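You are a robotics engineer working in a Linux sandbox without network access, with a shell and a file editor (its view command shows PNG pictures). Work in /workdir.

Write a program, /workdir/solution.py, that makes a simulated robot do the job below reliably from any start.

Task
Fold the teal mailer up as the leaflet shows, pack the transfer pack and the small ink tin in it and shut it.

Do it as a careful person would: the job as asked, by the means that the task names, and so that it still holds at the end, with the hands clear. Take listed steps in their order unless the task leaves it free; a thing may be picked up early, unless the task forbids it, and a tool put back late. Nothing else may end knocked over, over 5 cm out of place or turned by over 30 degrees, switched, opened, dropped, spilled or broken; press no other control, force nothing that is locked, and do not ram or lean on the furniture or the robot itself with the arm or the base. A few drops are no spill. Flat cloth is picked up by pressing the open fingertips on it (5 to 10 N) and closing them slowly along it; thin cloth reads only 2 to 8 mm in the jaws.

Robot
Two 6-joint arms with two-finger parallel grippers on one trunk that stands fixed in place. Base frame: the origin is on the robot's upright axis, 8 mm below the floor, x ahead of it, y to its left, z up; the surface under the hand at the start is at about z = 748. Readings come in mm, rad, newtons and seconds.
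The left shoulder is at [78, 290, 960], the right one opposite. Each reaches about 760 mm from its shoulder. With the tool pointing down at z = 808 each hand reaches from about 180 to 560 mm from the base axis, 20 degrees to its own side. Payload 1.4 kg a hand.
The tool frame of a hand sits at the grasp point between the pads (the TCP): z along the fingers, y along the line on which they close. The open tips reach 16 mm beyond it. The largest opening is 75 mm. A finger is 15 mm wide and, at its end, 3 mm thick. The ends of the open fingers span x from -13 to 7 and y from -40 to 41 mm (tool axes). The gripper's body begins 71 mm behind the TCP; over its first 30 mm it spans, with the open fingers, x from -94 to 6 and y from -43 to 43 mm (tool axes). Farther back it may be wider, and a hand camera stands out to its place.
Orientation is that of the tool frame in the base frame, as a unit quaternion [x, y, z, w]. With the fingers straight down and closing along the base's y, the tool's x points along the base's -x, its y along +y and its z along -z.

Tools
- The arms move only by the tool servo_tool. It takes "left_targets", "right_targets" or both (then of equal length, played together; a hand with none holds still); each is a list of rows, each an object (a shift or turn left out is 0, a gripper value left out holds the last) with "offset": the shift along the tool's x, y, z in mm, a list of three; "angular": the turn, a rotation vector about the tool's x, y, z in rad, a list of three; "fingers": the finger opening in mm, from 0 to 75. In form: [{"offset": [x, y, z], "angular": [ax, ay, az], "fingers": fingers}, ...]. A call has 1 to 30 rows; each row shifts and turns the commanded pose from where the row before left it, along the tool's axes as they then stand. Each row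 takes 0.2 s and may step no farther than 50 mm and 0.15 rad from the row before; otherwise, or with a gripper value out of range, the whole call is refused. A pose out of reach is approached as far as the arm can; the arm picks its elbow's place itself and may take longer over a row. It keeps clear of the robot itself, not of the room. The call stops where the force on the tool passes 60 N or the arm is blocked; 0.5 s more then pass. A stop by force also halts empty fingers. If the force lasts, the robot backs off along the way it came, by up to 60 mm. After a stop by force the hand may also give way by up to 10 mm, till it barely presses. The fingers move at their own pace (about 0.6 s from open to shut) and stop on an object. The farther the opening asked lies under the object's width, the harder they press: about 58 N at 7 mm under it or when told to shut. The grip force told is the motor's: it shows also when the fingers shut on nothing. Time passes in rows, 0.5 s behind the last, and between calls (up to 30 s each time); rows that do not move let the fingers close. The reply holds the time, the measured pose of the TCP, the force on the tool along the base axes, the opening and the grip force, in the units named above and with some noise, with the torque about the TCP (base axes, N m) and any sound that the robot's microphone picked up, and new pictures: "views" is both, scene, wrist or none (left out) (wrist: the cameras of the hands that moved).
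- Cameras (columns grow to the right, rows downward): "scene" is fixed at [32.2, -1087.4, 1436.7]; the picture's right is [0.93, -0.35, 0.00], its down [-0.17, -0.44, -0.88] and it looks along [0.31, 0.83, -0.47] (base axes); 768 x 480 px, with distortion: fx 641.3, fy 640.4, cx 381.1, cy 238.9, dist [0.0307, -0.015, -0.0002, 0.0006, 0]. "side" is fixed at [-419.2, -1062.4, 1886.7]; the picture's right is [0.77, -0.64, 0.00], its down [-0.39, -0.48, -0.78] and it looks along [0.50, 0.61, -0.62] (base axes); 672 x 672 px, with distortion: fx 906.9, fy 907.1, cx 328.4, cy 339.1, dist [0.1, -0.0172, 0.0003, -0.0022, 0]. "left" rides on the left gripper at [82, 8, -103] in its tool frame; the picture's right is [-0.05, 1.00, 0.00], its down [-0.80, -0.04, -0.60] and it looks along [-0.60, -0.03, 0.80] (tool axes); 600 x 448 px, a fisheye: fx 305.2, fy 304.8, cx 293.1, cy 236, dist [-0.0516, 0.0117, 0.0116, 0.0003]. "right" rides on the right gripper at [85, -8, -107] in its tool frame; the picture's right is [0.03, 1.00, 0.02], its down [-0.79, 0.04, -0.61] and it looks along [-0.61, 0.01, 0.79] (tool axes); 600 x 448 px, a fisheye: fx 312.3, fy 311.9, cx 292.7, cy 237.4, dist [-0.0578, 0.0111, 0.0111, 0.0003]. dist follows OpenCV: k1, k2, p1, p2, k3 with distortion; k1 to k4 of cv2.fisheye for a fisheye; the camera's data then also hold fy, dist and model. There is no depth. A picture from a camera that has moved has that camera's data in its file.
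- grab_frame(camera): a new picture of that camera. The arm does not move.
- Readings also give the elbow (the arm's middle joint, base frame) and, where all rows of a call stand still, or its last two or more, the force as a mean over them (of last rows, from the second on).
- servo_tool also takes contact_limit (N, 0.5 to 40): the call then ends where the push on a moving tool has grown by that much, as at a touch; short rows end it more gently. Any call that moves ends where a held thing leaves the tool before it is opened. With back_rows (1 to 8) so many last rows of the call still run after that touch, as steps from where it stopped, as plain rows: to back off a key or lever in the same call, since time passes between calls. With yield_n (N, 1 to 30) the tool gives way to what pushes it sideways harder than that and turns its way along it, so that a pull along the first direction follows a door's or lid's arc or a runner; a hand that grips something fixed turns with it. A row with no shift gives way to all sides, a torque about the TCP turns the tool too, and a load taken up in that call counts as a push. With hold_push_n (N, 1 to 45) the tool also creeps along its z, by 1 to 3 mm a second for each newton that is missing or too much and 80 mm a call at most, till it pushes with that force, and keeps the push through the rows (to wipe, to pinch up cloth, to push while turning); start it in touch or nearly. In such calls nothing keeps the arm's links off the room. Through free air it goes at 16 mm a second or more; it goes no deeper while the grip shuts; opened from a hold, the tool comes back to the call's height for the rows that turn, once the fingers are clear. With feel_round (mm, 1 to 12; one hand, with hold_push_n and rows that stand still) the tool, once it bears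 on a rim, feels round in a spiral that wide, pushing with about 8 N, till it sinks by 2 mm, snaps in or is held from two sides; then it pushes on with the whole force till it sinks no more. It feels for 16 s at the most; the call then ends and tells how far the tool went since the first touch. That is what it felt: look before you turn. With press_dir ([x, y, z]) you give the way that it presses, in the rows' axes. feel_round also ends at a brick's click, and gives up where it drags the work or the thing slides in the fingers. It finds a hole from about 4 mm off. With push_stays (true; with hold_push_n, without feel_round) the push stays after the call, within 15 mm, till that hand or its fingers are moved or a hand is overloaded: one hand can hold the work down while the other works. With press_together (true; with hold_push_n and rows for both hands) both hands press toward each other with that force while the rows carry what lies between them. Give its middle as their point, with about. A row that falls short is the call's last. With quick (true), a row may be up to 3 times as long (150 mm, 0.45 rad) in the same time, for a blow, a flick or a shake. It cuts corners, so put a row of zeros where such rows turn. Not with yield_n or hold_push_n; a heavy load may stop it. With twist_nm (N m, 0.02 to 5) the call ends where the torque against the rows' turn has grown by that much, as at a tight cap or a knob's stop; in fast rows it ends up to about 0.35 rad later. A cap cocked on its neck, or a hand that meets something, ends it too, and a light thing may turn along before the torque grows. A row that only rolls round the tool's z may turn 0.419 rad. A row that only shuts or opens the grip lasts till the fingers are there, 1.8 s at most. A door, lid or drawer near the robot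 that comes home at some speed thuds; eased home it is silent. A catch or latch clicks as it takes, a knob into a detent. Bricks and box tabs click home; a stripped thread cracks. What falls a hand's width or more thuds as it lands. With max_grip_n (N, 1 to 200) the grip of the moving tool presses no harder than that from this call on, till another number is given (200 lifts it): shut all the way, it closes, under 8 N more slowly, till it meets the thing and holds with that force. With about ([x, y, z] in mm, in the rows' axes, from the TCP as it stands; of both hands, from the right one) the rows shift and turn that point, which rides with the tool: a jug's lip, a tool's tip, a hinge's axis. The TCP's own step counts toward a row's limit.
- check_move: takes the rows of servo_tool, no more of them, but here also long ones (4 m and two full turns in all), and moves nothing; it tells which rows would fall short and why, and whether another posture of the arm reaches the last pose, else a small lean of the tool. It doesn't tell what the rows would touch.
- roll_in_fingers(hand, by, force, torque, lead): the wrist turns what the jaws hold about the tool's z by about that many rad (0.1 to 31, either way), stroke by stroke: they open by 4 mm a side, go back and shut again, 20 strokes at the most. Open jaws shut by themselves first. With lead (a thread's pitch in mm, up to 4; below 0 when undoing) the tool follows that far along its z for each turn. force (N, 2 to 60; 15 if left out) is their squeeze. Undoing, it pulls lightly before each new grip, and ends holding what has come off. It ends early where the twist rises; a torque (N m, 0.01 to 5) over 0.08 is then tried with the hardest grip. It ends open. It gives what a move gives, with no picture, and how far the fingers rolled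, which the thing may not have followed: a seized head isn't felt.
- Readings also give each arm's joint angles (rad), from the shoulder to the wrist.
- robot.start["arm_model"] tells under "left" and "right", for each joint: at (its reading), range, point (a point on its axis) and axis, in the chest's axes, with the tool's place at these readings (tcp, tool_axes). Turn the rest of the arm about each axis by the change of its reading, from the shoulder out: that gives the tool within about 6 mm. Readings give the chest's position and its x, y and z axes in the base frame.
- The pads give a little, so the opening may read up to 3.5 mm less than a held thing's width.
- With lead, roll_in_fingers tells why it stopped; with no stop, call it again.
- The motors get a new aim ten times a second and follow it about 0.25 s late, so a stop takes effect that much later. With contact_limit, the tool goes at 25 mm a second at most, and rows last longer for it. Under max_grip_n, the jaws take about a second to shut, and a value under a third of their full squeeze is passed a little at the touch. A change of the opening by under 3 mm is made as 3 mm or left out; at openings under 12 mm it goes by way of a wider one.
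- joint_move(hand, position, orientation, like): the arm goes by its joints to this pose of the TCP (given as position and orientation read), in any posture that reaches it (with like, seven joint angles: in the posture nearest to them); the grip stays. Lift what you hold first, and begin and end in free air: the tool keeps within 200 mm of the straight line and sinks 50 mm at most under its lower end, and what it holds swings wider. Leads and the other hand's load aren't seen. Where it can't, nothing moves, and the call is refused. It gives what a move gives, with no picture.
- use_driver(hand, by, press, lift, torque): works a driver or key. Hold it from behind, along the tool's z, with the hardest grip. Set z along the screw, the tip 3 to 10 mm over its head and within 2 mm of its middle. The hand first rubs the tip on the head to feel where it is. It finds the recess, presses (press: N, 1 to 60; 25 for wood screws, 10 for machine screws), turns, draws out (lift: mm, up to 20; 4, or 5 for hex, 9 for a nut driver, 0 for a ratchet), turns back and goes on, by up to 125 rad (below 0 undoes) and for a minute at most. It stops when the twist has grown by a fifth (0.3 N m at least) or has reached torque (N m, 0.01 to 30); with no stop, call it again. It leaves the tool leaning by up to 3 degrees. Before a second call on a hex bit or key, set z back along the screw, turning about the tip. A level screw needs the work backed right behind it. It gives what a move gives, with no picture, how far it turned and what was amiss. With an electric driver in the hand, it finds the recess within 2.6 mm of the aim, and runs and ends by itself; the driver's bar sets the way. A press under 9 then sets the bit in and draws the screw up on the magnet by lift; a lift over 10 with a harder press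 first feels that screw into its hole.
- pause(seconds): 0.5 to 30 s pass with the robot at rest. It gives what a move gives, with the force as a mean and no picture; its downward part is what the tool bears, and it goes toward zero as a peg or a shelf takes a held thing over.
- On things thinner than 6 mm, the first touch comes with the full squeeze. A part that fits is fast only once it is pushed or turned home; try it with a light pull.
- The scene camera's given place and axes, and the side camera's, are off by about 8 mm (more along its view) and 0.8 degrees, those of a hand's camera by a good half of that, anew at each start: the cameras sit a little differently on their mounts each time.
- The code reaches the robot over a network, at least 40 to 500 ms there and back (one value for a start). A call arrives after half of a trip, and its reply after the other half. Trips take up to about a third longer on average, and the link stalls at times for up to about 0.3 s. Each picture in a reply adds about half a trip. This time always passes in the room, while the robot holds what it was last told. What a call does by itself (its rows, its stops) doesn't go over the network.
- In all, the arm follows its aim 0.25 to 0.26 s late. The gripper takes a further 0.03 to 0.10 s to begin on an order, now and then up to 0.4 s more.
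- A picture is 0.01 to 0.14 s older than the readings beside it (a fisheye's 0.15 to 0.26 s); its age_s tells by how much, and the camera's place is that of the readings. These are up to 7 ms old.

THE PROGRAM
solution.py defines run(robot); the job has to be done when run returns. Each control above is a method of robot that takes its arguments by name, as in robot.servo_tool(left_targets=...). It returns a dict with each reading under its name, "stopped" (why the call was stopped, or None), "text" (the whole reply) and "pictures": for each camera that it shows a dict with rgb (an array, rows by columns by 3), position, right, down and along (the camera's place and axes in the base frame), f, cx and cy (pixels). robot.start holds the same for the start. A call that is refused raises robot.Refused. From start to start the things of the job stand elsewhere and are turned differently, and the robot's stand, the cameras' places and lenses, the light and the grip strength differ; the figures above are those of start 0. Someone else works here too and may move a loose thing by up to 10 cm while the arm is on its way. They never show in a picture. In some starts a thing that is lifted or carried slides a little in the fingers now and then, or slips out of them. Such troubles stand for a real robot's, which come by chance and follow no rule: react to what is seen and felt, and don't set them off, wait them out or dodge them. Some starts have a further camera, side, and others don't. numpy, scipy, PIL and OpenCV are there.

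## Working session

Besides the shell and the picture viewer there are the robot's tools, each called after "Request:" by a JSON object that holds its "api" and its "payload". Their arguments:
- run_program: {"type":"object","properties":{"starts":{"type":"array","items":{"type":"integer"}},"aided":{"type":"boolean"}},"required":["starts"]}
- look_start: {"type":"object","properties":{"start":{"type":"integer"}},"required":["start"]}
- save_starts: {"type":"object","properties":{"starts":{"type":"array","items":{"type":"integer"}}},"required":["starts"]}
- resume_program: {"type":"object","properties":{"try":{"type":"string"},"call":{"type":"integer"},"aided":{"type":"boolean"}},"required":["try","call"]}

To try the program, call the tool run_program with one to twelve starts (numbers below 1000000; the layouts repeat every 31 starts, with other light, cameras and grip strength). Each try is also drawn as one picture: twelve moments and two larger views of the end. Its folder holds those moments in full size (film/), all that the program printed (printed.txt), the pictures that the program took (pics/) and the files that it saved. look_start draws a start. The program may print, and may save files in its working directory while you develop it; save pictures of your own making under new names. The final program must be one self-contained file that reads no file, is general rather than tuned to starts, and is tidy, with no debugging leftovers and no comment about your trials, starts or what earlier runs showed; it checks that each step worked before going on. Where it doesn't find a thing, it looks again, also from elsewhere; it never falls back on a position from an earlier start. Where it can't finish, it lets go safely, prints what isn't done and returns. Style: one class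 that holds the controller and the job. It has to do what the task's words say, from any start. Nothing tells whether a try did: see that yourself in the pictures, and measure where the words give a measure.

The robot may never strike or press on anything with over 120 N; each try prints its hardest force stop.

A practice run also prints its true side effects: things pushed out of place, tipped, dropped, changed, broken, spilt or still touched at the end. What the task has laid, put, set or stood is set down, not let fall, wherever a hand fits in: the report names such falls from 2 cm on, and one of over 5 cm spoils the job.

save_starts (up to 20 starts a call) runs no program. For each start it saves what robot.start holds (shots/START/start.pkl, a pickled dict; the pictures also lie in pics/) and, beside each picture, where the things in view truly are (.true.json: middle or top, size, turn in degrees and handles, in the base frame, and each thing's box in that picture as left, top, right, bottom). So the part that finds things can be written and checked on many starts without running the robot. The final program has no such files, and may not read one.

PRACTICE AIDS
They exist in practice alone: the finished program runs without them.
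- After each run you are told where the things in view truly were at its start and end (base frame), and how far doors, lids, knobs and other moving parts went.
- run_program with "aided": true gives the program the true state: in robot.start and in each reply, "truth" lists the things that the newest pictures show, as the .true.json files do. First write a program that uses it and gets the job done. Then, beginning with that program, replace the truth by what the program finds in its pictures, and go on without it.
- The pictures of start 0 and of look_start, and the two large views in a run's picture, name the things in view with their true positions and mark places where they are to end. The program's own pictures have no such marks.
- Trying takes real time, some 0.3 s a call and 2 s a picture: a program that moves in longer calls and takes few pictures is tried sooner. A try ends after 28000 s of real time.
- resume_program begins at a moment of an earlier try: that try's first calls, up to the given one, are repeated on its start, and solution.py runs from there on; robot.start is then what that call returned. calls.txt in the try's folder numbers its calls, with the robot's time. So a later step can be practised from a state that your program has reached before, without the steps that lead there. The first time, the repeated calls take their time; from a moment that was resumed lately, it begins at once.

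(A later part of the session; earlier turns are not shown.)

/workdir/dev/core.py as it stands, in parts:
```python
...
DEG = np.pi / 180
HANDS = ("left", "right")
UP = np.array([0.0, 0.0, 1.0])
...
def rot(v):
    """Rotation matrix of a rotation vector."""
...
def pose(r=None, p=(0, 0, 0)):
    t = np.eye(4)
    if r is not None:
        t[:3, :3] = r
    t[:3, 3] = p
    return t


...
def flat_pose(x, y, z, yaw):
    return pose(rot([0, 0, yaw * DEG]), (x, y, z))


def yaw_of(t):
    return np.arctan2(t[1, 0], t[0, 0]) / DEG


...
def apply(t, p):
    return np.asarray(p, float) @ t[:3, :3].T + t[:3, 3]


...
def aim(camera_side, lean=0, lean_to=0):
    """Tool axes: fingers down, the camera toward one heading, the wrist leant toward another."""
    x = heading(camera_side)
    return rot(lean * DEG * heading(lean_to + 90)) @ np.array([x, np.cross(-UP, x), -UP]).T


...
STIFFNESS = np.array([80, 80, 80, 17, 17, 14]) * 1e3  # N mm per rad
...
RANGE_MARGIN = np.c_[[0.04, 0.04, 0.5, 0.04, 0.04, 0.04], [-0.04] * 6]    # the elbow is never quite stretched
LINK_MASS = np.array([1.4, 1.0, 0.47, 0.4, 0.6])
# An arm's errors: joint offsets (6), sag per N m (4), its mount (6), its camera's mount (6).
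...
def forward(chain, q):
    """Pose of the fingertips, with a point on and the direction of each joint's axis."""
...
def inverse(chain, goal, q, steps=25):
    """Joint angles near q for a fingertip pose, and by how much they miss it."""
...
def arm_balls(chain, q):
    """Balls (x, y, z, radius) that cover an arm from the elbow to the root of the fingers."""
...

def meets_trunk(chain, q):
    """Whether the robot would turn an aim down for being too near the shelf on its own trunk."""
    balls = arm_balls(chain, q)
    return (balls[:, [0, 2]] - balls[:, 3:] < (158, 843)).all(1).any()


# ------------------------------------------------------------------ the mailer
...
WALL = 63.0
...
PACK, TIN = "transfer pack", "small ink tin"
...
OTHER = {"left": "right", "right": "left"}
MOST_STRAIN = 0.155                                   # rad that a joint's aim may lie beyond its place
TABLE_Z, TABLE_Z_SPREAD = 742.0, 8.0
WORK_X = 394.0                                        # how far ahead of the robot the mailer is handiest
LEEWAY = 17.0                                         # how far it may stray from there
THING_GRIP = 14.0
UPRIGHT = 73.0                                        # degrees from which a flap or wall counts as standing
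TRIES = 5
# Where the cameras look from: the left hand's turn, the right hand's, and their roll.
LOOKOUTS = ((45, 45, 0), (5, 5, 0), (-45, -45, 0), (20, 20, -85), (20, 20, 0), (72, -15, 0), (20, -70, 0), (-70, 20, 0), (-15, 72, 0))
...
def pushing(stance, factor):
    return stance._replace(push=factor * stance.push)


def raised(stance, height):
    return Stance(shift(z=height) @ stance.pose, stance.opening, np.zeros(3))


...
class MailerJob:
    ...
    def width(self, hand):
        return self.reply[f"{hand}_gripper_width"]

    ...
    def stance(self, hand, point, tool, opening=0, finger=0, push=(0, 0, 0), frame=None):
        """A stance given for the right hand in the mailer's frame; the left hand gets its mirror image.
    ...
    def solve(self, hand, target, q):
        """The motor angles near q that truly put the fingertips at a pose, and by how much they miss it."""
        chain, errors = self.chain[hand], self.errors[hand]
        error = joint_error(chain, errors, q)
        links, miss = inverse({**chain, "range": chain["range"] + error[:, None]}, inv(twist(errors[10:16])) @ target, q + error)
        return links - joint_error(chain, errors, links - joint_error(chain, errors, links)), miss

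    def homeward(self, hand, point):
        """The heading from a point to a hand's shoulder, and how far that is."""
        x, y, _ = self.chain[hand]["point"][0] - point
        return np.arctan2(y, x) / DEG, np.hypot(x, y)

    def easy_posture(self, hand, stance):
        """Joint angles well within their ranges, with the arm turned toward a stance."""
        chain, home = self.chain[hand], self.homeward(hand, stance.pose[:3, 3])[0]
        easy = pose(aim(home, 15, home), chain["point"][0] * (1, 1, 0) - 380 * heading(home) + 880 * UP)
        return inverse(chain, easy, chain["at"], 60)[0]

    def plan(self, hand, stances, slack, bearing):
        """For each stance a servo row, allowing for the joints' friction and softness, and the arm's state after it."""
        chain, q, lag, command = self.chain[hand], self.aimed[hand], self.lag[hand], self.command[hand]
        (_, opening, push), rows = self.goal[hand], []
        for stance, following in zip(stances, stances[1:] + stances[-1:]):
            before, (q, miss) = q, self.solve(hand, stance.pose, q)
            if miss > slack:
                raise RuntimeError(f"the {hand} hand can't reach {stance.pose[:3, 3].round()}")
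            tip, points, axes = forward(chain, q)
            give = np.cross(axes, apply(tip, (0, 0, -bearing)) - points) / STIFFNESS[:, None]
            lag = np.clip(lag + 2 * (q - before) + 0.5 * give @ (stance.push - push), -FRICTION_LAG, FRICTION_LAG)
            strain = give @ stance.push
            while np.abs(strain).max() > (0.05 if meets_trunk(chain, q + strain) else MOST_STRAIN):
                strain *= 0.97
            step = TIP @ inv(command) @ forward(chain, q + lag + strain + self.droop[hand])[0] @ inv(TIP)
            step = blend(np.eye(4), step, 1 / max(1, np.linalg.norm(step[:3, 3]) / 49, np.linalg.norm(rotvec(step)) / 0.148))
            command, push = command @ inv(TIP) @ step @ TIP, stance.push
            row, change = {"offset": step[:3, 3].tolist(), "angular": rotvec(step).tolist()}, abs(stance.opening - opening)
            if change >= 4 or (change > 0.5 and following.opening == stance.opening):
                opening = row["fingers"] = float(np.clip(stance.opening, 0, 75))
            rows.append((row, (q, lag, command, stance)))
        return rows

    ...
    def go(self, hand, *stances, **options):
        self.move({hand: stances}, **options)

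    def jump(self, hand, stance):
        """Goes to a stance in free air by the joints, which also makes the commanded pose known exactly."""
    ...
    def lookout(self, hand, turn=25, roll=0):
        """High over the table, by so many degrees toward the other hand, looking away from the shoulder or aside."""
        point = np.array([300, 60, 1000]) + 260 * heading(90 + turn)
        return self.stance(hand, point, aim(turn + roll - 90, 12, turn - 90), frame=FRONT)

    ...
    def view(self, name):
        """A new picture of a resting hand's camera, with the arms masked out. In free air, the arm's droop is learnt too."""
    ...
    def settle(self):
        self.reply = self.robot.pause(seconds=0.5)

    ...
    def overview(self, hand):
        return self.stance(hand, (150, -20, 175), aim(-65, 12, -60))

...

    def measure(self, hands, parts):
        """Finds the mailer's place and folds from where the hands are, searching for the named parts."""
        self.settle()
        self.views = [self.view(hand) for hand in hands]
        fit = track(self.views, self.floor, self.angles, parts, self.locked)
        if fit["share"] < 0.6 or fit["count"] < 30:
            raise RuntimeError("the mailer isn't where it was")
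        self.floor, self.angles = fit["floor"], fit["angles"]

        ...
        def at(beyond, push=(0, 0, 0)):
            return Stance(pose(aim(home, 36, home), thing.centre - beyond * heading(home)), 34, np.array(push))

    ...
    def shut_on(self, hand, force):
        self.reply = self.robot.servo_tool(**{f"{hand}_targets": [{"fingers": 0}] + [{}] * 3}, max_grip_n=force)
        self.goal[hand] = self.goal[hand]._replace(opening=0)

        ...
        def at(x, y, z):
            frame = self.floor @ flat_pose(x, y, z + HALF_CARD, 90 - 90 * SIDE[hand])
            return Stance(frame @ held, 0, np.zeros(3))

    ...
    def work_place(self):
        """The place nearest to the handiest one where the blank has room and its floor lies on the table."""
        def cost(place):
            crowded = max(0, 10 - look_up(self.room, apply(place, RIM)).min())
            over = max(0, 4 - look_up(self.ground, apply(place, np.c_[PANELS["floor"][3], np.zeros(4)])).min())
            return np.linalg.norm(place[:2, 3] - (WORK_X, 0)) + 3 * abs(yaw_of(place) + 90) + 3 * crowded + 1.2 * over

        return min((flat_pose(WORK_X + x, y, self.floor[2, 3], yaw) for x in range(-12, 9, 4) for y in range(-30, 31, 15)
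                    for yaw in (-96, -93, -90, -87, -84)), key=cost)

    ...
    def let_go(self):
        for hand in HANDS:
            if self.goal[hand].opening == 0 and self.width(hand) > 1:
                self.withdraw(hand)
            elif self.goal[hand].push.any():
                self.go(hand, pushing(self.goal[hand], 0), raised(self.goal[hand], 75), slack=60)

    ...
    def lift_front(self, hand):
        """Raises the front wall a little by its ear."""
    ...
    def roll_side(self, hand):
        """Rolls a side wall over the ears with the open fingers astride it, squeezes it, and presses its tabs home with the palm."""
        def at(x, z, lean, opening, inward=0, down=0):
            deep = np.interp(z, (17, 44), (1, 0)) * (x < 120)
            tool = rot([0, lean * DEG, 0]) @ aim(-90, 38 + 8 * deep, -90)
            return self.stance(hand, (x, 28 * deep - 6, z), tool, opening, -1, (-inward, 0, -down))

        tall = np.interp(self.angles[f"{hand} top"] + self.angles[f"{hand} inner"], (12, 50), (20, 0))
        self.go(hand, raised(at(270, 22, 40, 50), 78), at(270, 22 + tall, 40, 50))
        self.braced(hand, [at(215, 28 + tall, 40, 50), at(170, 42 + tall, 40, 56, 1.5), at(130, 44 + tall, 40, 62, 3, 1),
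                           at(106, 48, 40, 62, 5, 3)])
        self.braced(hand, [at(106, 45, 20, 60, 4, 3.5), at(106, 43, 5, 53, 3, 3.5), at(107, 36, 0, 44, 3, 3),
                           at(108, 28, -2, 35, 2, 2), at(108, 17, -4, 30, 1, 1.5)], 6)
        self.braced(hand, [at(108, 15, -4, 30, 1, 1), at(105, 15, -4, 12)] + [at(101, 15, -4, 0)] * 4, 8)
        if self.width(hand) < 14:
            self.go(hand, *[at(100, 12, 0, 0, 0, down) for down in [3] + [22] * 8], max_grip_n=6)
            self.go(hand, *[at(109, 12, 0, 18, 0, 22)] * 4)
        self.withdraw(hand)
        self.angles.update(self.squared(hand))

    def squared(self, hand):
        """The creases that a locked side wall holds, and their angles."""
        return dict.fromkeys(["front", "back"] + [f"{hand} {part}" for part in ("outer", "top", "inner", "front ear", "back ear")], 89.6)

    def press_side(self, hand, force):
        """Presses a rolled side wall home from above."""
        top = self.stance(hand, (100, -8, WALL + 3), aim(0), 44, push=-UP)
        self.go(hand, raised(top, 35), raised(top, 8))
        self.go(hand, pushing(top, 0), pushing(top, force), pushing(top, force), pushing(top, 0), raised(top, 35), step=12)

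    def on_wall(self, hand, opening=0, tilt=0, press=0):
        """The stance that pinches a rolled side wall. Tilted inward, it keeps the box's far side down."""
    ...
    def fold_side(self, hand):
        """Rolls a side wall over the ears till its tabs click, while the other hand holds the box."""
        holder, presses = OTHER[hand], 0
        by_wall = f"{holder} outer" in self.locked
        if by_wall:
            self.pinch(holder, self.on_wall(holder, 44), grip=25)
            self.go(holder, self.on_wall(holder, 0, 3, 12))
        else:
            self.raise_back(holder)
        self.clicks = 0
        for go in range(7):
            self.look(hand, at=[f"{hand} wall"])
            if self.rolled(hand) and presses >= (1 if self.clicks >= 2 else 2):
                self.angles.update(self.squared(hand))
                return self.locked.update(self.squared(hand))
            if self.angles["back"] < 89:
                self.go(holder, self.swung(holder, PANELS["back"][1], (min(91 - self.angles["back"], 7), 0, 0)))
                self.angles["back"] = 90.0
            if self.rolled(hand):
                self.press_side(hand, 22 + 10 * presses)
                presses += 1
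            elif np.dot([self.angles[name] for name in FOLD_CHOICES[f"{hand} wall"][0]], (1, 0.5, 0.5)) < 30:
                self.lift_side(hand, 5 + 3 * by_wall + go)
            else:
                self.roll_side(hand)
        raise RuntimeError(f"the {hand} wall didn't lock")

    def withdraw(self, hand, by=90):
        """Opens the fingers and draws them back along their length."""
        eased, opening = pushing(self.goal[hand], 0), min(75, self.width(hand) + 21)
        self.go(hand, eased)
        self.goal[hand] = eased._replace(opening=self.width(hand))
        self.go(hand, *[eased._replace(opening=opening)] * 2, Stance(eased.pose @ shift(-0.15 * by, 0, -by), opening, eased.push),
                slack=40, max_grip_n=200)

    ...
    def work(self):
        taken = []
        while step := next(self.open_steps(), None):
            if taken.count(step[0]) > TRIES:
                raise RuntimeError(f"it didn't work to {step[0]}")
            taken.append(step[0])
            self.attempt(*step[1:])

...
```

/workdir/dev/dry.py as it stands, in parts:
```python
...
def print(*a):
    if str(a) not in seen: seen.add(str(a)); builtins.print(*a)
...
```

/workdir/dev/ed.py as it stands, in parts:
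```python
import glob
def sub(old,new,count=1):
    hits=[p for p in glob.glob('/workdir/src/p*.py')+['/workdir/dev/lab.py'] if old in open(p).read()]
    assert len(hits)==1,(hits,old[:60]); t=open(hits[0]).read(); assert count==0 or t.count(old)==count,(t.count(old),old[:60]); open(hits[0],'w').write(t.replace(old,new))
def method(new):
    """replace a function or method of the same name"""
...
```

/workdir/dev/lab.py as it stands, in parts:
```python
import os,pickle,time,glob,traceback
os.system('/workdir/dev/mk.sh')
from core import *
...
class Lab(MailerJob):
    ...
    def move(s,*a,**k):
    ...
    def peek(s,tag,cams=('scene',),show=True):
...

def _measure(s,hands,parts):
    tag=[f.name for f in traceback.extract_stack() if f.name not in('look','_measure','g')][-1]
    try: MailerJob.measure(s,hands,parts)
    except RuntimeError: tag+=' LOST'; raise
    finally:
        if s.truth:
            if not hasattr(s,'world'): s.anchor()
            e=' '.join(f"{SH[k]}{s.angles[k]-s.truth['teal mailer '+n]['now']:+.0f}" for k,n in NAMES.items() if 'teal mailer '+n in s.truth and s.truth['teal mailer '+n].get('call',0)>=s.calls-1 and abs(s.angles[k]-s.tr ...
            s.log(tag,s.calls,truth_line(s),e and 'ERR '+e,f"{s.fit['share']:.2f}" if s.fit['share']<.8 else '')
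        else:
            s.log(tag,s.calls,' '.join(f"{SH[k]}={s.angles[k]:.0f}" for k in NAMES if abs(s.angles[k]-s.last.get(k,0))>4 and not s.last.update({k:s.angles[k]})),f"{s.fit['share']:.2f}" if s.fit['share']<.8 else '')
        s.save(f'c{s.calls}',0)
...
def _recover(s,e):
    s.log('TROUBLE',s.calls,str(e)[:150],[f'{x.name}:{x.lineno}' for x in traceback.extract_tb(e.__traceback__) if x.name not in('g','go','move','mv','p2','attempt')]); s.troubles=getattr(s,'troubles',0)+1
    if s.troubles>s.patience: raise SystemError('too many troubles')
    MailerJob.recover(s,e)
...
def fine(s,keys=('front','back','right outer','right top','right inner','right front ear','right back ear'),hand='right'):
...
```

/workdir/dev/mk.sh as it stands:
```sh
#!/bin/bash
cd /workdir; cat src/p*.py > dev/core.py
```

View /workdir/v/a.png

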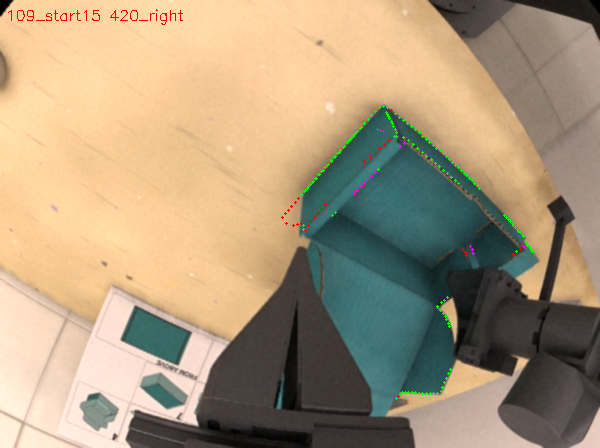

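```bash
cd /workdir && python3 - <<'E'
import sys; sys.path.insert(0,'/workdir/dev')
from ed import *
sub("MOST_STRAIN = 0.155 ","MOST_STRAIN = 0.155 ")
sub('''        if self.width(hand) < 14:
            self.go(hand, *[at(100, 12, 0, 0, 0, down) for down in [3] + [22] * 8], max_grip_n=6)
            self.go(hand, *[at(109, 12, 0, 18, 0, 22)] * 4)
        self.withdraw(hand)
        self.angles.update(self.squared(hand))
''','''        if self.width(hand) < 14:
            self.seat_tabs(hand)
        self.withdraw(hand)
        self.angles.update(self.squared(hand))

    def seat_tabs(self, hand):
        """Presses on a squeezed side wall with the palm, harder and harder till its tabs click. The fingers only guide it."""
        palm = self.stance(hand, (100, PALM_Y, 14), aim(-90, 46, -90), push=(0, PALM_F, -1))
        self.go(hand, pushing(palm, 3), *[pushing(palm, 19)] * 2, bearing=100)
        for _ in range(4):
            self.shut_on(hand, 1)
        for force in TAB_FORCES:
            if self.clicks < 2:
                self.go(hand, *[pushing(palm, force)] * 4, bearing=100)
        self.go(hand, pushing(palm, 0), bearing=100)
''')
sub('''        """Rolls a side wall over the ears with the open fingers astride it, squeezes it, and presses its tabs home with the palm."""''','''        """Rolls a side wall over the ears with the open fingers astride it, and squeezes it."""''')
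sub("(x, 28 * deep - 6, z)","(x, (PALM_Y + 6) * deep - 6, z)")
sub("THING_GRIP = 14.0\n","THING_GRIP = 14.0\nPALM_Y, PALM_F = 22, 0.15\nTAB_FORCES = (25, 33, 41, 48, 55)\n")
E
dev/mk.sh; cat > dev/t12.py <<'E'
import sys; sys.path.insert(0,'/workdir/dev')
from lab import *
class R: start={}; Refused=KeyError
for st in ('095_start15/c396','095_start27/c350'):
  s=Lab(R,st); print(st,s.floor[:3,3],yaw_of(s.floor))
  for hand in HANDS:
   for y,fw in((22,0),(22,.15),(40,0),(40,.1),(40,.2)):
    out=[]
    for F in (33,45,55):
        p=s.stance(hand,(100,y,14),aim(-90,46,-90),push=(0,fw*F,-F)); q=s.solve(hand,p.pose,s.easy_posture(hand,p))[0]; q,m=s.solve(hand,p.pose,q)
        tip,pts,ax=forward(s.chain[hand],q); strain=np.cross(ax,apply(tip,(0,0,-100))-pts)/STIFFNESS[:,None]@p.push
        b=arm_balls(s.chain[hand],q+strain); k=(b[:,0]-b[:,3]+1e3*(b[:,2]-b[:,3]>843)).argmin()
        out.append(f"{F}: {abs(strain).max():.2f} ball{k} {b[k,[0,2]].round()}")
    print(' ',hand,y,fw,round(m),*out)
E
cd /tmp && python3 /workdir/dev/t12.py
```

```text
095_start15/c396 [390.   -3.8 745. ] -86.87982709010801
  left 22 0 0 33: 0.14 ball19 [194. 749.] 45: 0.18 ball19 [170. 745.] 55: 0.23 ball19 [149. 744.]
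  left 22 0.15 0 33: 0.13 ball19 [209. 748.] 45: 0.18 ball19 [189. 742.] 55: 0.21 ball19 [172. 738.]
  left 40 0 0 33: 0.14 ball19 [208. 746.] 45: 0.19 ball19 [182. 741.] 55: 0.24 ball19 [161. 740.]
  left 40 0.1 0 33: 0.14 ball19 [218. 745.] 45: 0.19 ball19 [195. 739.] 55: 0.23 ball19 [176. 735.]
  left 40 0.2 0 33: 0.13 ball19 [229. 745.] 45: 0.18 ball19 [209. 737.] 55: 0.22 ball19 [193. 732.]
  right 22 0 0 33: 0.14 ball19 [200. 750.] 45: 0.19 ball19 [173. 746.] 55: 0.24 ball19 [152. 746.]
  right 22 0.15 0 33: 0.13 ball19 [215. 749.] 45: 0.18 ball19 [193. 742.] 55: 0.22 ball19 [175. 739.]
  right 40 0 0 33: 0.15 ball19 [215. 745.] 45: 0.20 ball19 [186. 741.] 55: 0.25 ball19 [164. 740.]
  right 40 0.1 0 33: 0.14 ball19 [225. 745.] 45: 0.19 ball19 [200. 738.] 55: 0.24 ball19 [179. 736.]
  right 40 0.2 0 33: 0.14 ball19 [235. 745.] 45: 0.19 ball19 [213. 736.] 55: 0.23 ball19 [195. 732.]
095_start27/c350 [390.9  -8.5 745.4] -91.80145978900072
  left 22 0 0 33: 0.14 ball19 [205. 746.] 45: 0.20 ball19 [178. 742.] 55: 0.24 ball19 [156. 741.]
  left 22 0.15 0 33: 0.14 ball19 [219. 745.] 45: 0.19 ball19 [197. 738.] 55: 0.23 ball19 [179. 735.]
  left 40 0 0 33: 0.15 ball19 [219. 742.] 45: 0.20 ball19 [191. 737.] 55: 0.25 ball19 [168. 736.]
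  left 40 0.1 0 33: 0.15 ball19 [229. 742.] 45: 0.20 ball19 [204. 734.] 55: 0.24 ball19 [183. 731.]
  left 40 0.2 0 33: 0.14 ball19 [239. 741.] 45: 0.19 ball19 [217. 733.] 55: 0.23 ball19 [199. 728.]
  right 22 0 0 33: 0.14 ball19 [198. 751.] 45: 0.19 ball19 [172. 748.] 55: 0.23 ball19 [150. 748.]
  right 22 0.15 0 33: 0.13 ball19 [212. 751.] 45: 0.18 ball19 [191. 744.] 55: 0.22 ball19 [172. 742.]
  right 40 0 0 33: 0.14 ball19 [212. 748.] 45: 0.20 ball19 [185. 743.] 55: 0.24 ball19 [162. 743.]
  right 40 0.1 0 33: 0.14 ball19 [222. 747.] 45: 0.19 ball19 [197. 741.] 55: 0.23 ball19 [177. 738.]
  right 40 0.2 0 33: 0.14 ball19 [232. 747.] 45: 0.19 ball19 [211. 739.] 55: 0.23 ball19 [192. 735.]
```

```bash
cd /workdir && cat runs/110*/log.txt | cut -c1-330; grep -n "TROUBLE\|KEY" runs/095_start9/log.txt | cut -c1-260; ls runs/095_start9/*.pkl | grep /c
```

```text
right hand would fall short: row 21, 22, 23, 24, 25, 26, 27 (row 21: the arm would meet the robot's body; short by 9.0 mm and 0.0 rad; no clear posture reaches the last pose from here; it does with the tool turned by [0.157, 0.017, 0.209] rad about the base axes)
10 row 21, 22, 23, 24, 25, 26, 27 (row 21: the arm would meet the robot's [[194.0, -115.0, 823.0], [173.0, -116.0, 796.0], [146.0, -117.0, 762.0]]
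-20 row 21, 22, 23, 24, 25, 26, 27 (row 21: the arm would meet the robot's [[194.0, -115.0, 793.0], [173.0, -116.0, 766.0], [146.0, -117.0, 732.0]]
-40 row 20, 21, 22, 23, 24, 25, 26, 27 (row 20: the arm would meet the rob [[200.0, -114.0, 773.0], [179.0, -116.0, 746.0], [152.0, -117.0, 712.0]]
-60 row 14, 15, 16, 17, 18, 19, 20, 21, 22, 23, 24, 25, 26, 27 (row 14: th [[236.0, -112.0, 753.0], [215.0, -114.0, 726.0], [188.0, -115.0, 692.0]]
-80 row 13, 14, 15, 16, 17, 18, 19, 20, 21, 22, 23, 24, 25, 26, 27 (row 13 [[242.0, -112.0, 733.0], [221.0, -113.0, 706.0], [194.0, -115.0, 672.0]]
-110 row 13, 14, 15, 16, 17, 18, 19, 20, 21, 22, 23, 24, 25, 26, 27 (row 13 [[242.0, -112.0, 703.0], [220.0, -113.0, 676.0], [194.0, -115.0, 642.0]]
-140 row 12, 13, 14, 15, 16, 17, 18, 19, 20, 21, 22, 23, 24, 25, 26, 27 (ro [[248.0, -112.0, 673.0], [226.0, -113.0, 646.0], [200.0, -114.0, 612.0]]
16:   KEY right hand out of reach, approached as far as the arm can row 7 (row 7: the arm would meet the robot's body; short by 18.0 mm and 0.017 rad)
17:TROUBLE 180 a move was cut short (right hand out of reach, approached as far as the arm can: row 7 (row 7: the arm would meet the robot's body; short by 18.0 mm a ['lift_front:1452']
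18:   KEY right hand out of reach, approached as far as the arm can row 1 (row 1: the arm would meet the robot's body; short by 13.0 mm and 0.017 rad)
19:   KEY right hand out of reach, approached as far as the arm can row 1 (row 1: the arm would meet the robot's body; short by 14.0 mm and 0.0 rad)
26:   KEY right hand out of reach, approached as far as the arm can row 11 (row 11: the arm would meet the robot's body; short by 29.0 mm and 0.0 rad)
27:TROUBLE 210 a move was cut short (right hand out of reach, approached as far as the arm can: row 11 (row 11: the arm would meet the robot's body; short by 29.0 mm ['lift_front:1452']
28:   KEY right hand out of reach, approached as far as the arm can row 1 (row 1: the arm would meet the robot's body; short by 24.0 mm and 0.035 rad)
29:   KEY right hand out of reach, approached as far as the arm can row 1 (row 1: the arm would meet the robot's body; short by 25.0 mm and 0.017 rad)
36:   KEY right hand out of reach, approached as far as the arm can row 11 (row 11: the arm would meet the robot's body; short by 28.0 mm and 0.0 rad)
37:TROUBLE 240 a move was cut short (right hand out of reach, approached as far as the arm can: row 11 (row 11: the arm would meet the robot's body; short by 28.0 mm ['lift_front:1452']
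runs/095_start9/c127.pkl
runs/095_start9/c132.pkl
runs/095_start9/c149.pkl
runs/095_start9/c154.pkl
runs/095_start9/c171.pkl
runs/095_start9/c176.pkl
runs/095_start9/c190.pkl
runs/095_start9/c194.pkl
runs/095_start9/c204.pkl
runs/095_start9/c209.pkl
runs/095_start9/c220.pkl
runs/095_start9/c224.pkl
runs/095_start9/c234.pkl
runs/095_start9/c239.pkl
```

```bash
cd /workdir && cat > dev/t13.py <<'E'
import sys; sys.path.insert(0,'/workdir/dev')
from lab import *
class R: start={}; Refused=KeyError
seen=set()
for d in sorted(glob.glob('/workdir/runs/*'),reverse=True):
    c=sorted(glob.glob(d+'/c[0-9]*.pkl')); n=d.split('start')[1]
    if not c or n in seen: continue
    seen.add(n); s=Lab(R,c[0][len('/workdir/runs/'):-4]); out=[]
    for hand in HANDS:
      for pt,tool in(((135,-90,20),rot([0,42*DEG,0])@aim(-90,12,-90)),((146,196,0),aim(-90,35,-90))):
        p=s.stance(hand,pt,tool); q=s.solve(hand,p.pose,s.easy_posture(hand,p))[0]; q,m=s.solve(hand,p.pose,q)
        T=forward(s.chain[hand],q)[0]; cam=(93,0,-130)
        out.append(f"{hand[0]} tip{(T-p.pose)[[0,2],3].round()} cam{(apply(T,cam)-apply(p.pose,cam))[[0,2]].round()}")
    print(n,s.floor[:3,3].round(),round(yaw_of(s.floor)),*out[::2])
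E
cd /tmp; python3 /workdir/dev/t13.py; cat /workdir/dev/dry.py
```

```text
15 [392.  -6. 745.] -88 l tip[ 7. -4.] cam[11.  5.] r tip[14.  0.] cam[17.  3.]
9 [385.  -0. 745.] -94 l tip[6. 0.] cam[ 8. -1.] r tip[6. 5.] cam[5. 3.]
27 [389. -10. 745.] -93 l tip[18. -6.] cam[19. -5.] r tip[18.  0.] cam[18. -7.]
1 [397.  -2. 745.] -88 l tip[12. -5.] cam[16.  4.] r tip[14.  5.] cam[14. -4.]
2 [397.  -0. 742.] -92 l tip[16. -2.] cam[18. -6.] r tip[15. -2.] cam[13. -4.]
12 [400.  18. 743.] -88 l tip[18.  7.] cam[17.  7.] r tip[19.  2.] cam[20.  1.]
8 [387.   3. 743.] -88 l tip[11. -2.] cam[ 9. -5.] r tip[ 8. -1.] cam[12.  6.]
20 [425.  -5. 749.] -84 l tip[22.  5.] cam[17. -3.] r tip[23.  8.] cam[18. -2.]
5 [381.  13. 750.] -85 l tip[14.  7.] cam[15.  4.] r tip[15. -0.] cam[15. -2.]
"""dry run of solution.py on a perfect robot without physics: reach, row limits, arm clearance, names"""
import sys,runpy,symtable,builtins,os
os.makedirs('/tmp/dry',exist_ok=True); os.chdir('/tmp/dry')
import lab
from lab import *
def names(t,G):
    for sy in t.get_symbols():
        if t.get_name()!='top' and sy.is_global() and sy.is_referenced() and sy.get_name() not in G and not hasattr(builtins,sy.get_name()): print('UNDEFINED',sy.get_name(),'in',t.get_name())
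    for c in t.get_children(): names(c,G)
names(symtable.symtable(open('/workdir/dev/core.py').read(),'c','exec'),vars(lab))
class Fake:
    Refused=ValueError
    start=pickle.load(open('/workdir/shots/8/start.pkl','rb'))
    def servo_tool(s,**k):
        for h in HANDS:
            for r in k.get(h+'_targets',[]):
                if np.linalg.norm(r.get('offset',0))>50 or np.linalg.norm(r.get('angular',0))>.15: print('ROW TOO LONG',h,r)
        return s.pause()
    def pause(s,**k):
        L=s.lab; r=dict(L.reply); r['stopped']=None
        for h in HANDS:
            T=forward(L.chain[h],L.aimed[h])[0]@inv(TIP); r[h+'_position']=T[:3,3]; r[h+'_orientation']=Rotation.from_matrix(T[:3,:3]).as_quat()
            r[h+'_joint angles']=np.insert(L.aimed[h],2,0); r[h+'_gripper_width']=max(2*any(f.name in('pinch','lift_front','raise_back','fold_side','bring_back') for f in traceback.extract_stack()),L.goal[h].opening); r['heard']='click, click'; r[h+'_grasp_force']=3
        return r
    joint_move=pause
    def grab_frame(s,camera): return s.start
BN=['fore']*7+['wrist']+['rail']*6+['body']*3+['cam']*3
F=Fake(); init=Lab.__init__
def i2(s,*a,**k): init(s,*a,**k); sight(s,'left'); F.lab=s; s.card=(6,); s.worst=999; s.dry=True; s.warn=''
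Lab.__init__=i2; plan=Lab.plan
def p2(s,h,st,slack,b):
    q=s.aimed[h]
    for x in st:
        q2,miss=s.solve(h,x.pose,q)
        if miss>slack: print('UNREACH',h,apply(inv(s.floor),x.pose[:3,3]),np.round(inverse(s.chain[h],x.pose,q)[0],2).tolist()); break
        q=q2; t,pp,ax=forward(s.chain[h],q); A=arm_balls(s.chain[h],q+np.cross(ax,t[:3,3]-pp)@x.push/STIFFNESS)
        sh=np.minimum(155-A[:,0]+A[:,3],842-A[:,2]+A[:,3])
        if sh.max()>0: s.warn=f'SHELF {BN[sh.argmax()]} {sh.max():.0f}'
        if (arm_balls(s.chain[h],q)@[0,0,1,-1]<s.floor[2,3]+5).any(): s.warn='TABLE'
        A0=arm_balls(s.chain[h],inverse(s.chain[h],x.pose,q)[0])
        for n,t in panel_poses(s.floor,s.angles).items():
            p=apply(inv(t),A0[:,:3]); ol=PANELS[n][3].astype(np.float32)
            d=np.hypot([max(0,-cv2.pointPolygonTest(ol,(float(a),float(b)),True)) for a,b in p[:,:2]],p[:,2])-1.5-A0[:,3]
            if d.min()<s.card[0]: s.card=(round(d.min()),h,BN[d.argmin()],n)
        s.balls[h].append((A,A0))
    return plan(s,h,st,slack,b)
Lab.plan=p2
def pl(s,plans,o):
    r=MailerJob.play(s,plans,o); s.reply=F.pause(); return r
Lab.play=pl
seen=set()
def print(*a):
    if str(a) not in seen: seen.add(str(a)); builtins.print(*a)
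def pk(s,tag,*a,**k):
    if s.worst<25: print(tag,'arms',round(s.worst),*s.pair)
    if s.warn: print(tag,s.warn)
    if len(s.card)>1: print(tag,'card',*s.card)
    s.card=(6,); s.worst=999; s.warn=''
def mv(s,*a,**k):
    s.balls={h:[[arm_balls(s.chain[h],inverse(s.chain[h],p,s.aimed[h])[0]) for p in(s.command[h],s.goal[h].pose)]] for h in HANDS}
    MailerJob.move(s,*a,**k)
    for i in range(1,max(map(len,s.balls.values()))):
      for m in 0,1:
        A,B=(b[min(i,len(b)-1)][m] for b in s.balls.values()); D=np.linalg.norm(A[:,None,:3]-B[None,:,:3],axis=2)-A[:,None,3]-B[None,:,3]
        if D.min()<s.worst: s.worst=D.min(); s.pair=[BN[i] for i in np.unravel_index(D.argmin(),D.shape)]+['true']*m
    f=[f for f in traceback.extract_stack() if f.name not in('mv','go','g','run','_run_code','_run_module_code','run_path','<module>','<lambda>','attempt','_attempt','work')]; pk(s,'>'.join(x.name for x in f)+f':{traceback.extract_stack()[-2].lineno if not f else f[-1].lineno}')
Lab.move=mv; Lab.peek=pk; Lab.cheat=lambda s:None

import json,core
def layout(n):
    T={}
    for f in glob.glob(f'/workdir/shots/{n}/pics/*.true.json'): T.update({t['name']:t for t in json.load(open(f))['things']})
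    return T
def sight(s,h,anew=False):
    if s.floor is None: s.truth=T; s.floor=s.true_floor(); s.world=np.eye(4)
    s.sightings.append((h,)); return True
def spot(s,v):
    if not hasattr(s,'mem'): s.mem={n:Thing(np.r_[T[n]['centre'][:2],s.table()],T[n]['yaw'],*T[n]['size'][:2]) for n in(PACK,TIN)}
    s.mem.update(s.things); s.things.update(s.mem)
def chart(v,M,th):
    x=table_grid(0,CELL)[...,0].astype(np.float32); c=float((M@MIDDLE)[0,3]); return x-(c-205),max(c+280,700)-x
Lab.sight=sight; Lab.spot=spot; Lab.view=lambda s,h:None; core.chart_table=chart; Lab.check_held=lambda *a:None; Lab.measure=lambda *a,**k:None; import itertools; cnt=itertools.count(); Lab.filled=lambda s:1000*next(cnt)
def rk(s,h,n): MailerJob.rake(s,h,n); s.mem.update(s.things); builtins.print('rake',end=' ')
Lab.rake=rk
for n in ([] if 'n' in sys.argv else range(31) if 'all' in sys.argv else sys.argv[1:] or [8]):
    T=layout(n); builtins.print(n,end=' '); runpy.run_path('/workdir/solution.py')['run'](F)
print('dry done')
```

```bash
cd /workdir && cat > dev/t14.py <<'E'
import sys; sys.path.insert(0,'/workdir/dev')
from lab import *
class R: start={}; Refused=KeyError
BN=['fore']*7+['wrist']+['rail']*6+['body']*3+['cam']*3
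for st in ('095_start9/c209','095_start9/c239'):
    s=Lab(R,st); print(s.floor[:3,3],yaw_of(s.floor),s.angles['right front ear'])
    s.hold=lambda *a:None
    def play(plans,o):
        for k,(row,(q,lag,cmd,stn)) in enumerate(plans['right']):
            qc=inverse(s.chain['right'],cmd,q)[0]; b=arm_balls(s.chain['right'],qc); j=(b[:,0]-b[:,3]).argsort()[:3]
            if k>6: print(k+1,np.linalg.norm(row['offset']).round(),cmd[:3,3].round(),*[f"{BN[i]}{b[i].round()}" for i in j],qc.round(2).tolist())
        raise SystemError
    s.play=play
    with suppress(SystemError): s.lift_front('right')
E
cd /tmp; python3 /workdir/dev/t14.py | head -12
```

```text
[382.   -1.5 745. ] -91.60341535868733 34.995737339035315
8 15.0 [ 307. -152.  816.] fore[ 112. -292. 1222.   40.] fore[ 140. -288. 1191.   40.] fore[ 168. -283. 1161.   40.] [0.16, 0.12, 2.51, 0.14, 1.02, 0.31]
9 15.0 [ 299. -153.  803.] fore[ 125. -293. 1220.   40.] fore[ 150. -290. 1186.   40.] fore[ 174. -287. 1152.   40.] [0.11, 0.17, 2.58, 0.02, 0.94, 0.33]
10 15.0 [ 291. -154.  791.] fore[ 143. -294. 1216.   40.] fore[ 163. -293. 1180.   40.] fore[ 184. -291. 1143.   40.] [0.07, 0.24, 2.63, -0.11, 0.87, 0.36]
11 35.0 [ 291. -127.  768.] fore[ 171. -279. 1207.   40.] fore[ 186. -276. 1168.   40.] cam[ 170. -194.  849.   24.] [0.19, 0.36, 2.65, -0.33, 0.93, 0.49]
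12 6.0 [ 293. -125.  774.] fore[ 165. -279. 1209.   40.] fore[ 181. -276. 1170.   40.] cam[ 172. -192.  853.   24.] [0.2, 0.34, 2.65, -0.32, 0.93, 0.5]
13 5.0 [ 295. -122.  778.] fore[ 161. -279. 1211.   40.] fore[ 177. -276. 1172.   40.] cam[ 173. -190.  856.   24.] [0.21, 0.32, 2.65, -0.31, 0.93, 0.51]
14 0.0 [ 295. -122.  778.] fore[ 161. -279. 1211.   40.] fore[ 177. -276. 1172.   40.] cam[ 173. -190.  856.   24.] [0.21, 0.32, 2.65, -0.31, 0.93, 0.51]
15 0.0 [ 295. -122.  778.] fore[ 161. -279. 1211.   40.] fore[ 177. -276. 1172.   40.] cam[ 173. -190.  856.   24.] [0.21, 0.32, 2.65, -0.31, 0.93, 0.51]
16 0.0 [ 295. -122.  778.] fore[ 161. -279. 1211.   40.] fore[ 177. -276. 1172.   40.] cam[ 173. -190.  856.   24.] [0.21, 0.32, 2.65, -0.31, 0.93, 0.51]
[381.7  -1.6 745. ] -91.3024163421496 26.167625467813675
8 15.0 [ 308. -153.  816.] fore[ 113. -292. 1222.   40.] fore[ 141. -288. 1191.   40.] fore[ 170. -283. 1160.   40.] [0.15, 0.13, 2.5, 0.14, 1.01, 0.3]
```

```bash
cd /workdir && cat > dev/window.py <<'E'
import sys; sys.path.insert(0,'/workdir/dev')
from lab import *
def run(robot):
    for x in map(int,os.environ.get('XS','385,400,420,435').split(',')):
        s=Lab(robot); s.floor=flat_pose(x,float(os.environ.get('Y',0)),float(os.environ.get('Z',745)),float(os.environ.get('YAW',-90))); s.target=s.floor.copy(); s.packed={PACK,TIN}; s.in_way=lambda c:[]
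        p=s.stance('right',(135,-90,20),aim(-90,12,-90)); q=s.solve('right',p.pose,s.easy_posture('right',p))[0]
        print('\n== x',x,(forward(s.chain['right'],q)[0]-p.pose)[:3,3]); s.patience=0
        for h in HANDS: s.jump(h,s.lookout(h,45))
        try: s.work()
        except SystemError as e: print(repr(e.__context__),[f'{x.name}:{x.lineno}' for x in traceback.extract_tb(e.__context__.__traceback__)][1:3])
E
cp dev/window.py solution.py; python3 dev/dry.py 8 2>&1 | grep -v "card\|arms" | cut -c1-150
```

```text
8 
== x 385 [4.8 3.1 3.6]

== x 400 [5.  3.  3.9]

== x 420 [5.2 3.  4.4]

== x 435 [5.4 2.9 4.7]
UNREACH left [-99.8  64.4 110. ] [0.4, 1.17, 0.53, 1.48, 1.59, 0.4]
RuntimeError("the left hand can't reach [499. 100. 855.]") ['fold_side:1630', 'raise_back:1548']
dry done
```

```bash
cd /workdir && python3 - <<'E'
import sys; sys.path.insert(0,'/workdir/dev')
from ed import *
sub("MOST_STRAIN = 0.155 ","MOST_STRAIN = 0.26  ")
sub("WORK_X = 394.0","WORK_X = 397.0")
sub("for x in range(-12, 9, 4)","for x in range(-8, 9, 4)")
sub("PALM_Y, PALM_F = 22, 0.15","PALM_Y, PALM_F = 28, 0.12")
method('''
def meets_trunk(chain, q):
    """Whether the robot would turn an aim down for being too near its own trunk."""
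    x, _, z, radius = arm_balls(chain, q).T
    return any(((x - radius < front) & (z + radius > low) & (z - radius < high)).any() for front, low, high in TRUNK)
''')
sub("LINK_MASS = ","TRUNK = ((158, 780, 843), (132, 692, 780), (182, 0, 692))    # its parts' fronts, bottoms and tops, with some room\nLINK_MASS = ")
sub('''            before, (q, miss) = q, self.solve(hand, stance.pose, q)
            if miss > slack:
                raise RuntimeError(f"the {hand} hand can't reach {stance.pose[:3, 3].round()}")
''','''            before, q = q, self.posture(hand, stance.pose, q, slack, lag + self.droop[hand])
''')
sub('''    def homeward(self, hand, point):''','''    def posture(self, hand, target, near, slack, lead):
        """Motor angles for a pose, with the hand leant by a few degrees if the arm's length or the trunk asks for that."""
        for lean in sorted(np.linspace(-9, 9, 13), key=abs):
            q, miss = self.solve(hand, pose(rot([0, lean * DEG, 0]) @ target[:3, :3], target[:3, 3]), near)
            if miss <= slack and not meets_trunk(self.chain[hand], q + lead):
                return q
        raise RuntimeError(f"the {hand} hand can't reach {target[:3, 3].round()}")

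    def homeward(self, hand, point):''')
method('''
    def look(self, *hands, at=(), earlier=()):
        """Measures the mailer from above with one hand's camera, or with both after letting go of it."""
        if not hands:
            self.let_go()
        self.move({hand: [self.overview(hand)] for hand in hands or HANDS}, 45, slack=60)
        self.measure(hands or HANDS, at, earlier)

    def look_at_side(self, hand):
        """Measures a side wall with the camera on its side, from straight above it and from outside."""
        self.go(hand, self.stance(hand, (88, 10, 170), aim(-90, 12, -80)), step=45, slack=60)
        self.settle()
        self.look(hand, at=[f"{hand} wall"], earlier=[self.view(hand)])
''')
sub("def measure(self, hands, parts):","def measure(self, hands, parts, earlier=()):")
sub("self.views = [self.view(hand) for hand in hands]","self.views = [*earlier, *map(self.view, hands)]")
sub('''            self.look(hand, at=[f"{hand} wall"])
            if self.rolled''','''            self.look_at_side(hand)
            if self.rolled''')
sub("def _measure(s,hands,parts):","def _measure(s,*a):"); sub("MailerJob.measure(s,hands,parts)","MailerJob.measure(s,*a)"); sub("('look','_measure','g')","('look','look_at_side','_measure','g')")
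method('''
    def press_side(self, hand, force):
        """Presses a rolled side wall home, on the inner edge of its top."""
        top = self.stance(hand, (97, -8, WALL + 2), rot([0, -10 * DEG, 0]) @ aim(0), 44, push=-UP)
        self.go(hand, raised(top, 35), raised(top, 8))
        self.go(hand, pushing(top, 0), *[pushing(top, force)] * 3, pushing(top, 0), raised(top, 35), step=12)
''')
E
cat > dev/p.py <<'E'
import sys; sys.path.insert(0,'/workdir/dev')
from lab import *
@guarded
def run(robot):
    s=Lab(robot,'095_start15/c396'); hand='right'
    fine(s,('right outer','right top','right inner'))
    st=Lab.seat_tabs
    def seat(h): s.auto=('scene',); st(s,h); s.auto=None
    s.seat_tabs=seat
    s.roll_side(hand); s.look_at_side(hand); s.peek('end')
    for F in (22,32,42,52): s.press_side(hand,F); s.peek(f'press{F}',show=False)
    s.look(at=['back','front','right wall'])
E
cp dev/window.py solution.py; XS=365,375,435,445,455 python3 dev/dry.py 8 2>&1 | grep -v "card\|arms\|SHELF\|UNREACH" | cut -c1-150; cp dev/p.py solution.py; python3 dev/dry.py | grep -v card; cat /tmp/dry/err.txt
```

```text
8 
== x 365 [4.5 3.1 3.2]
RuntimeError("the right hand can't reach [ 275. -127.  768.]") ['lift_front:1467', 'go:957']

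== x 375 [4.6 3.1 3.4]
RuntimeError("the right hand can't reach [ 285. -127.  768.]") ['lift_front:1467', 'go:957']

== x 435 [5.4 2.9 4.7]

== x 445 [5.5 2.9 5. ]

== x 455 [5.6 2.9 5.2]
dry done
8 press_side:1624 arms 25 wrist rail true
press_side:1625 arms 25 wrist wrist true
look>let_go:1381 arms 16 rail wrist true
dry donecat: /tmp/dry/err.txt: No such file or directory
```

```bash
cd /workdir && python3 - <<'E'
import sys; sys.path.insert(0,'/workdir/dev')
from ed import *
sub("WORK_X = 397.0","WORK_X = 400.0")
sub("rot([0, -10 * DEG, 0]) @ aim(0), 44","rot([0, -7 * DEG, 0]) @ aim(0), 44")
E
python3 dev/dry.py | grep -v card
```

```text
8 dry done
```

Request:
{"api": "resume_program", "payload": {"try": "095_start15", "call": 396, "aided": true}}

```text
start 15: the program ran to its end; ended at 722 s after 30 calls; force stops 0; side effects: order box left back ear is still touched; picture: runs/111_start15/film.png
truly, at the start (base frame, mm): teal mailer middle [477.0, -197.0, 743.0], turned 61.0 degrees; transfer pack middle [359.0, 434.0, 751.0], turned 127.0 degrees; teal mailer inside top [474.0, -195.0, 745.0], turned 61.0 degrees; small ink tin middle [537.0, -493.0, 751.0], turned -179.0 degrees; teal mailer left back ear middle [335.0, -263.0, 743.0], turned to 0.0 degrees (shut 90.0, open 0.0); teal mailer left lid wing middle [259.0, -207.0, 743.0], turned to 0.0 degrees (shut 90.0, open 0.0); teal mailer back wall middle [396.0, -151.0, 743.0], turned to -0.0 degrees (shut 90.0, open 0.0); teal mailer left outer wall middle [412.0, -315.0, 743.0], turned to 0.0 degrees (shut 90.0, open 0.0); teal mailer lid middle [317.0, -107.0, 743.0], turned to -0.0 degrees (shut 90.0, open 0.0); teal mailer left wall top middle [395.0, -345.0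, 743.0], turned to 0.0 degrees (shut 90.0, open 0.0); teal mailer left inner wall middle [378.0, -375.0, 743.0], turned to 0.0 degrees (shut 90.0, open 0.0); teal mailer tuck flap middle [240.0, -64.0, 743.0], turned to -0.0 degrees (shut 90.0, open 0.0); teal mailer left front ear middle [495.0, -353.0, 743.0], turned to -0.0 degrees (shut 90.0, open 0.0); teal mailer right lid wing middle [372.0, -6.0, 743.0], turned to 0.0 degrees (shut 90.0, open 0.0); teal mailer front wall middle [558.0, -242.0, 743.0], turned to 0.0 degrees (shut 90.0, open 0.0); teal mailer right back ear middle [460.0, -41.0, 743.0], turned to 0.0 degrees (shut 90.0, open 0.0)
truly, at the end (base frame, mm): teal mailer middle [402.0, 7.0, 743.0], turned -87.0 degrees; transfer pack middle [359.0, 434.0, 751.0], turned 127.0 degrees; teal mailer inside top [406.0, 7.0, 745.0], turned -87.0 degrees; small ink tin middle [537.0, -493.0, 751.0], turned -179.0 degrees; teal mailer left back ear middle [429.0, 108.0, 773.0], turned to 91.1 degrees (shut 90.0, open 0.0); teal mailer left outer wall middle [394.0, 142.0, 743.0], turned to 0.7 degrees (shut 90.0, open 0.0); teal mailer left front ear middle [361.0, 107.0, 774.0], turned to 85.6 degrees (shut 90.0, open 0.0); teal mailer left wall top middle [392.0, 177.0, 744.0], turned to 0.0 degrees (shut 90.0, open 0.0); teal mailer left lid wing middle [477.0, 106.0, 868.0], turned to 83.6 degrees (shut 90.0, open 0.0); teal mailer back wall middle [462.0, 11.0, 775.0], turned to 91.2 degrees (shut 90.0, open 0.0); teal mailer left inner wall middle [390.0, 211.0, 744.0], turned to -0.0 degrees (shut 90.0, open 0.0); teal mailer front wall middle [339.0, 4.0, 774.0], turned to 88.1 degrees (shut 90.0, open 0.0); teal mailer right lid wing middle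 [488.0, -78.0, 868.0], turned to 95.1 degrees (shut 90.0, open 0.0); teal mailer right wall top middle [407.0, -93.0, 807.0], turned to 82.7 degrees (shut 90.0, open 0.0); teal mailer lid middle [500.0, 13.0, 852.0], turned to -41.1 degrees (shut 90.0, open 0.0); teal mailer right outer wall middle [408.0, -96.0, 775.0], turned to 89.6 degrees (shut 90.0, open 0.0)
truly, parts that move: teal mailer left back ear turns from 90 (shut) to 0 (open) degrees: 0 at the start, 0 to 93.1 on the way, 91.1 at the end; teal mailer left lid wing turns from 90 (shut) to 0 (open) degrees: 0 at the start, 0 to 83.6 on the way, 83.6 at the end; teal mailer back wall turns from 90 (shut) to 0 (open) degrees: -0 at the start, -0 to 91.7 on the way, 91.2 at the end; teal mailer left outer wall turns from 90 (shut) to 0 (open) degrees: 0 at the start, 0 to 0.7 on the way, 0.7 at the end; teal mailer lid turns from 90 (shut) to 0 (open) degrees: -0 at the start, -41.3 to -0 on the way, -41.1 at the end; teal mailer left wall top turns from 90 (shut) to 0 (open) degrees: 0 at the start, 0 to 0 on the way, 0 at the end; teal mailer left inner wall turns from 90 (shut) to 0 (open) degrees: 0 at the start, 0 to 0 on the way, -0 at the end; teal mailer tuck flap turns from 90 (shut) to 0 (open) degrees: -0 at the start, -0 to -0 on the way, -0 at the end
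AttributeError("Can't get local object 'run.<locals>.seat'") '' [('run', 10), ('look_at_side', 1124), ('look', 1118), ('_measure', 114), ('save', 31)]
```

```bash
cd /workdir && ./L
```

```text
111_start15
1 seat_tabs Ro90.3 Rt60.6 Ri119.1 [99 23 11] f[-5 0 24] w9 g41
2 seat_tabs Ro90.3 Rt60.8 Ri118.9 [100 22 9] f[-5 -1 30] w9 g41
3 seat_tabs Ro90.3 Rt60.9 Ri118.7 [101 20 5] f[-5 -1 35] w9 g41
4 seat_tabs Ro90.1 Rt66.3 Ri113.6 [102 19 3] f[-4 -8 41] w9 g5
5 seat_tabs Ro89.9 Rt70.6 Ri109.4 [102 19 2] f[-5 -5 47] w9 g5
 KEY heard click, click
6 seat_tabs Ro89.6 Rt81.6 Ri98.7 [102 19 1] f[-3 -10 52] w9 g5
7 seat_tabs Ro89.7 Rt83.8 Ri96.5 [98 29 15] f[0 0 0] w9 g5
run 426 F=88 lid=-41 Rw=95 | box[0 1] yaw-1 
AttributeError("Can't get local object 'run.<locals>.seat'") '' [('run', 10), ('look_at_side', 1124), ('look', 1118), ('_measure', 114), ('save', 31)]
```

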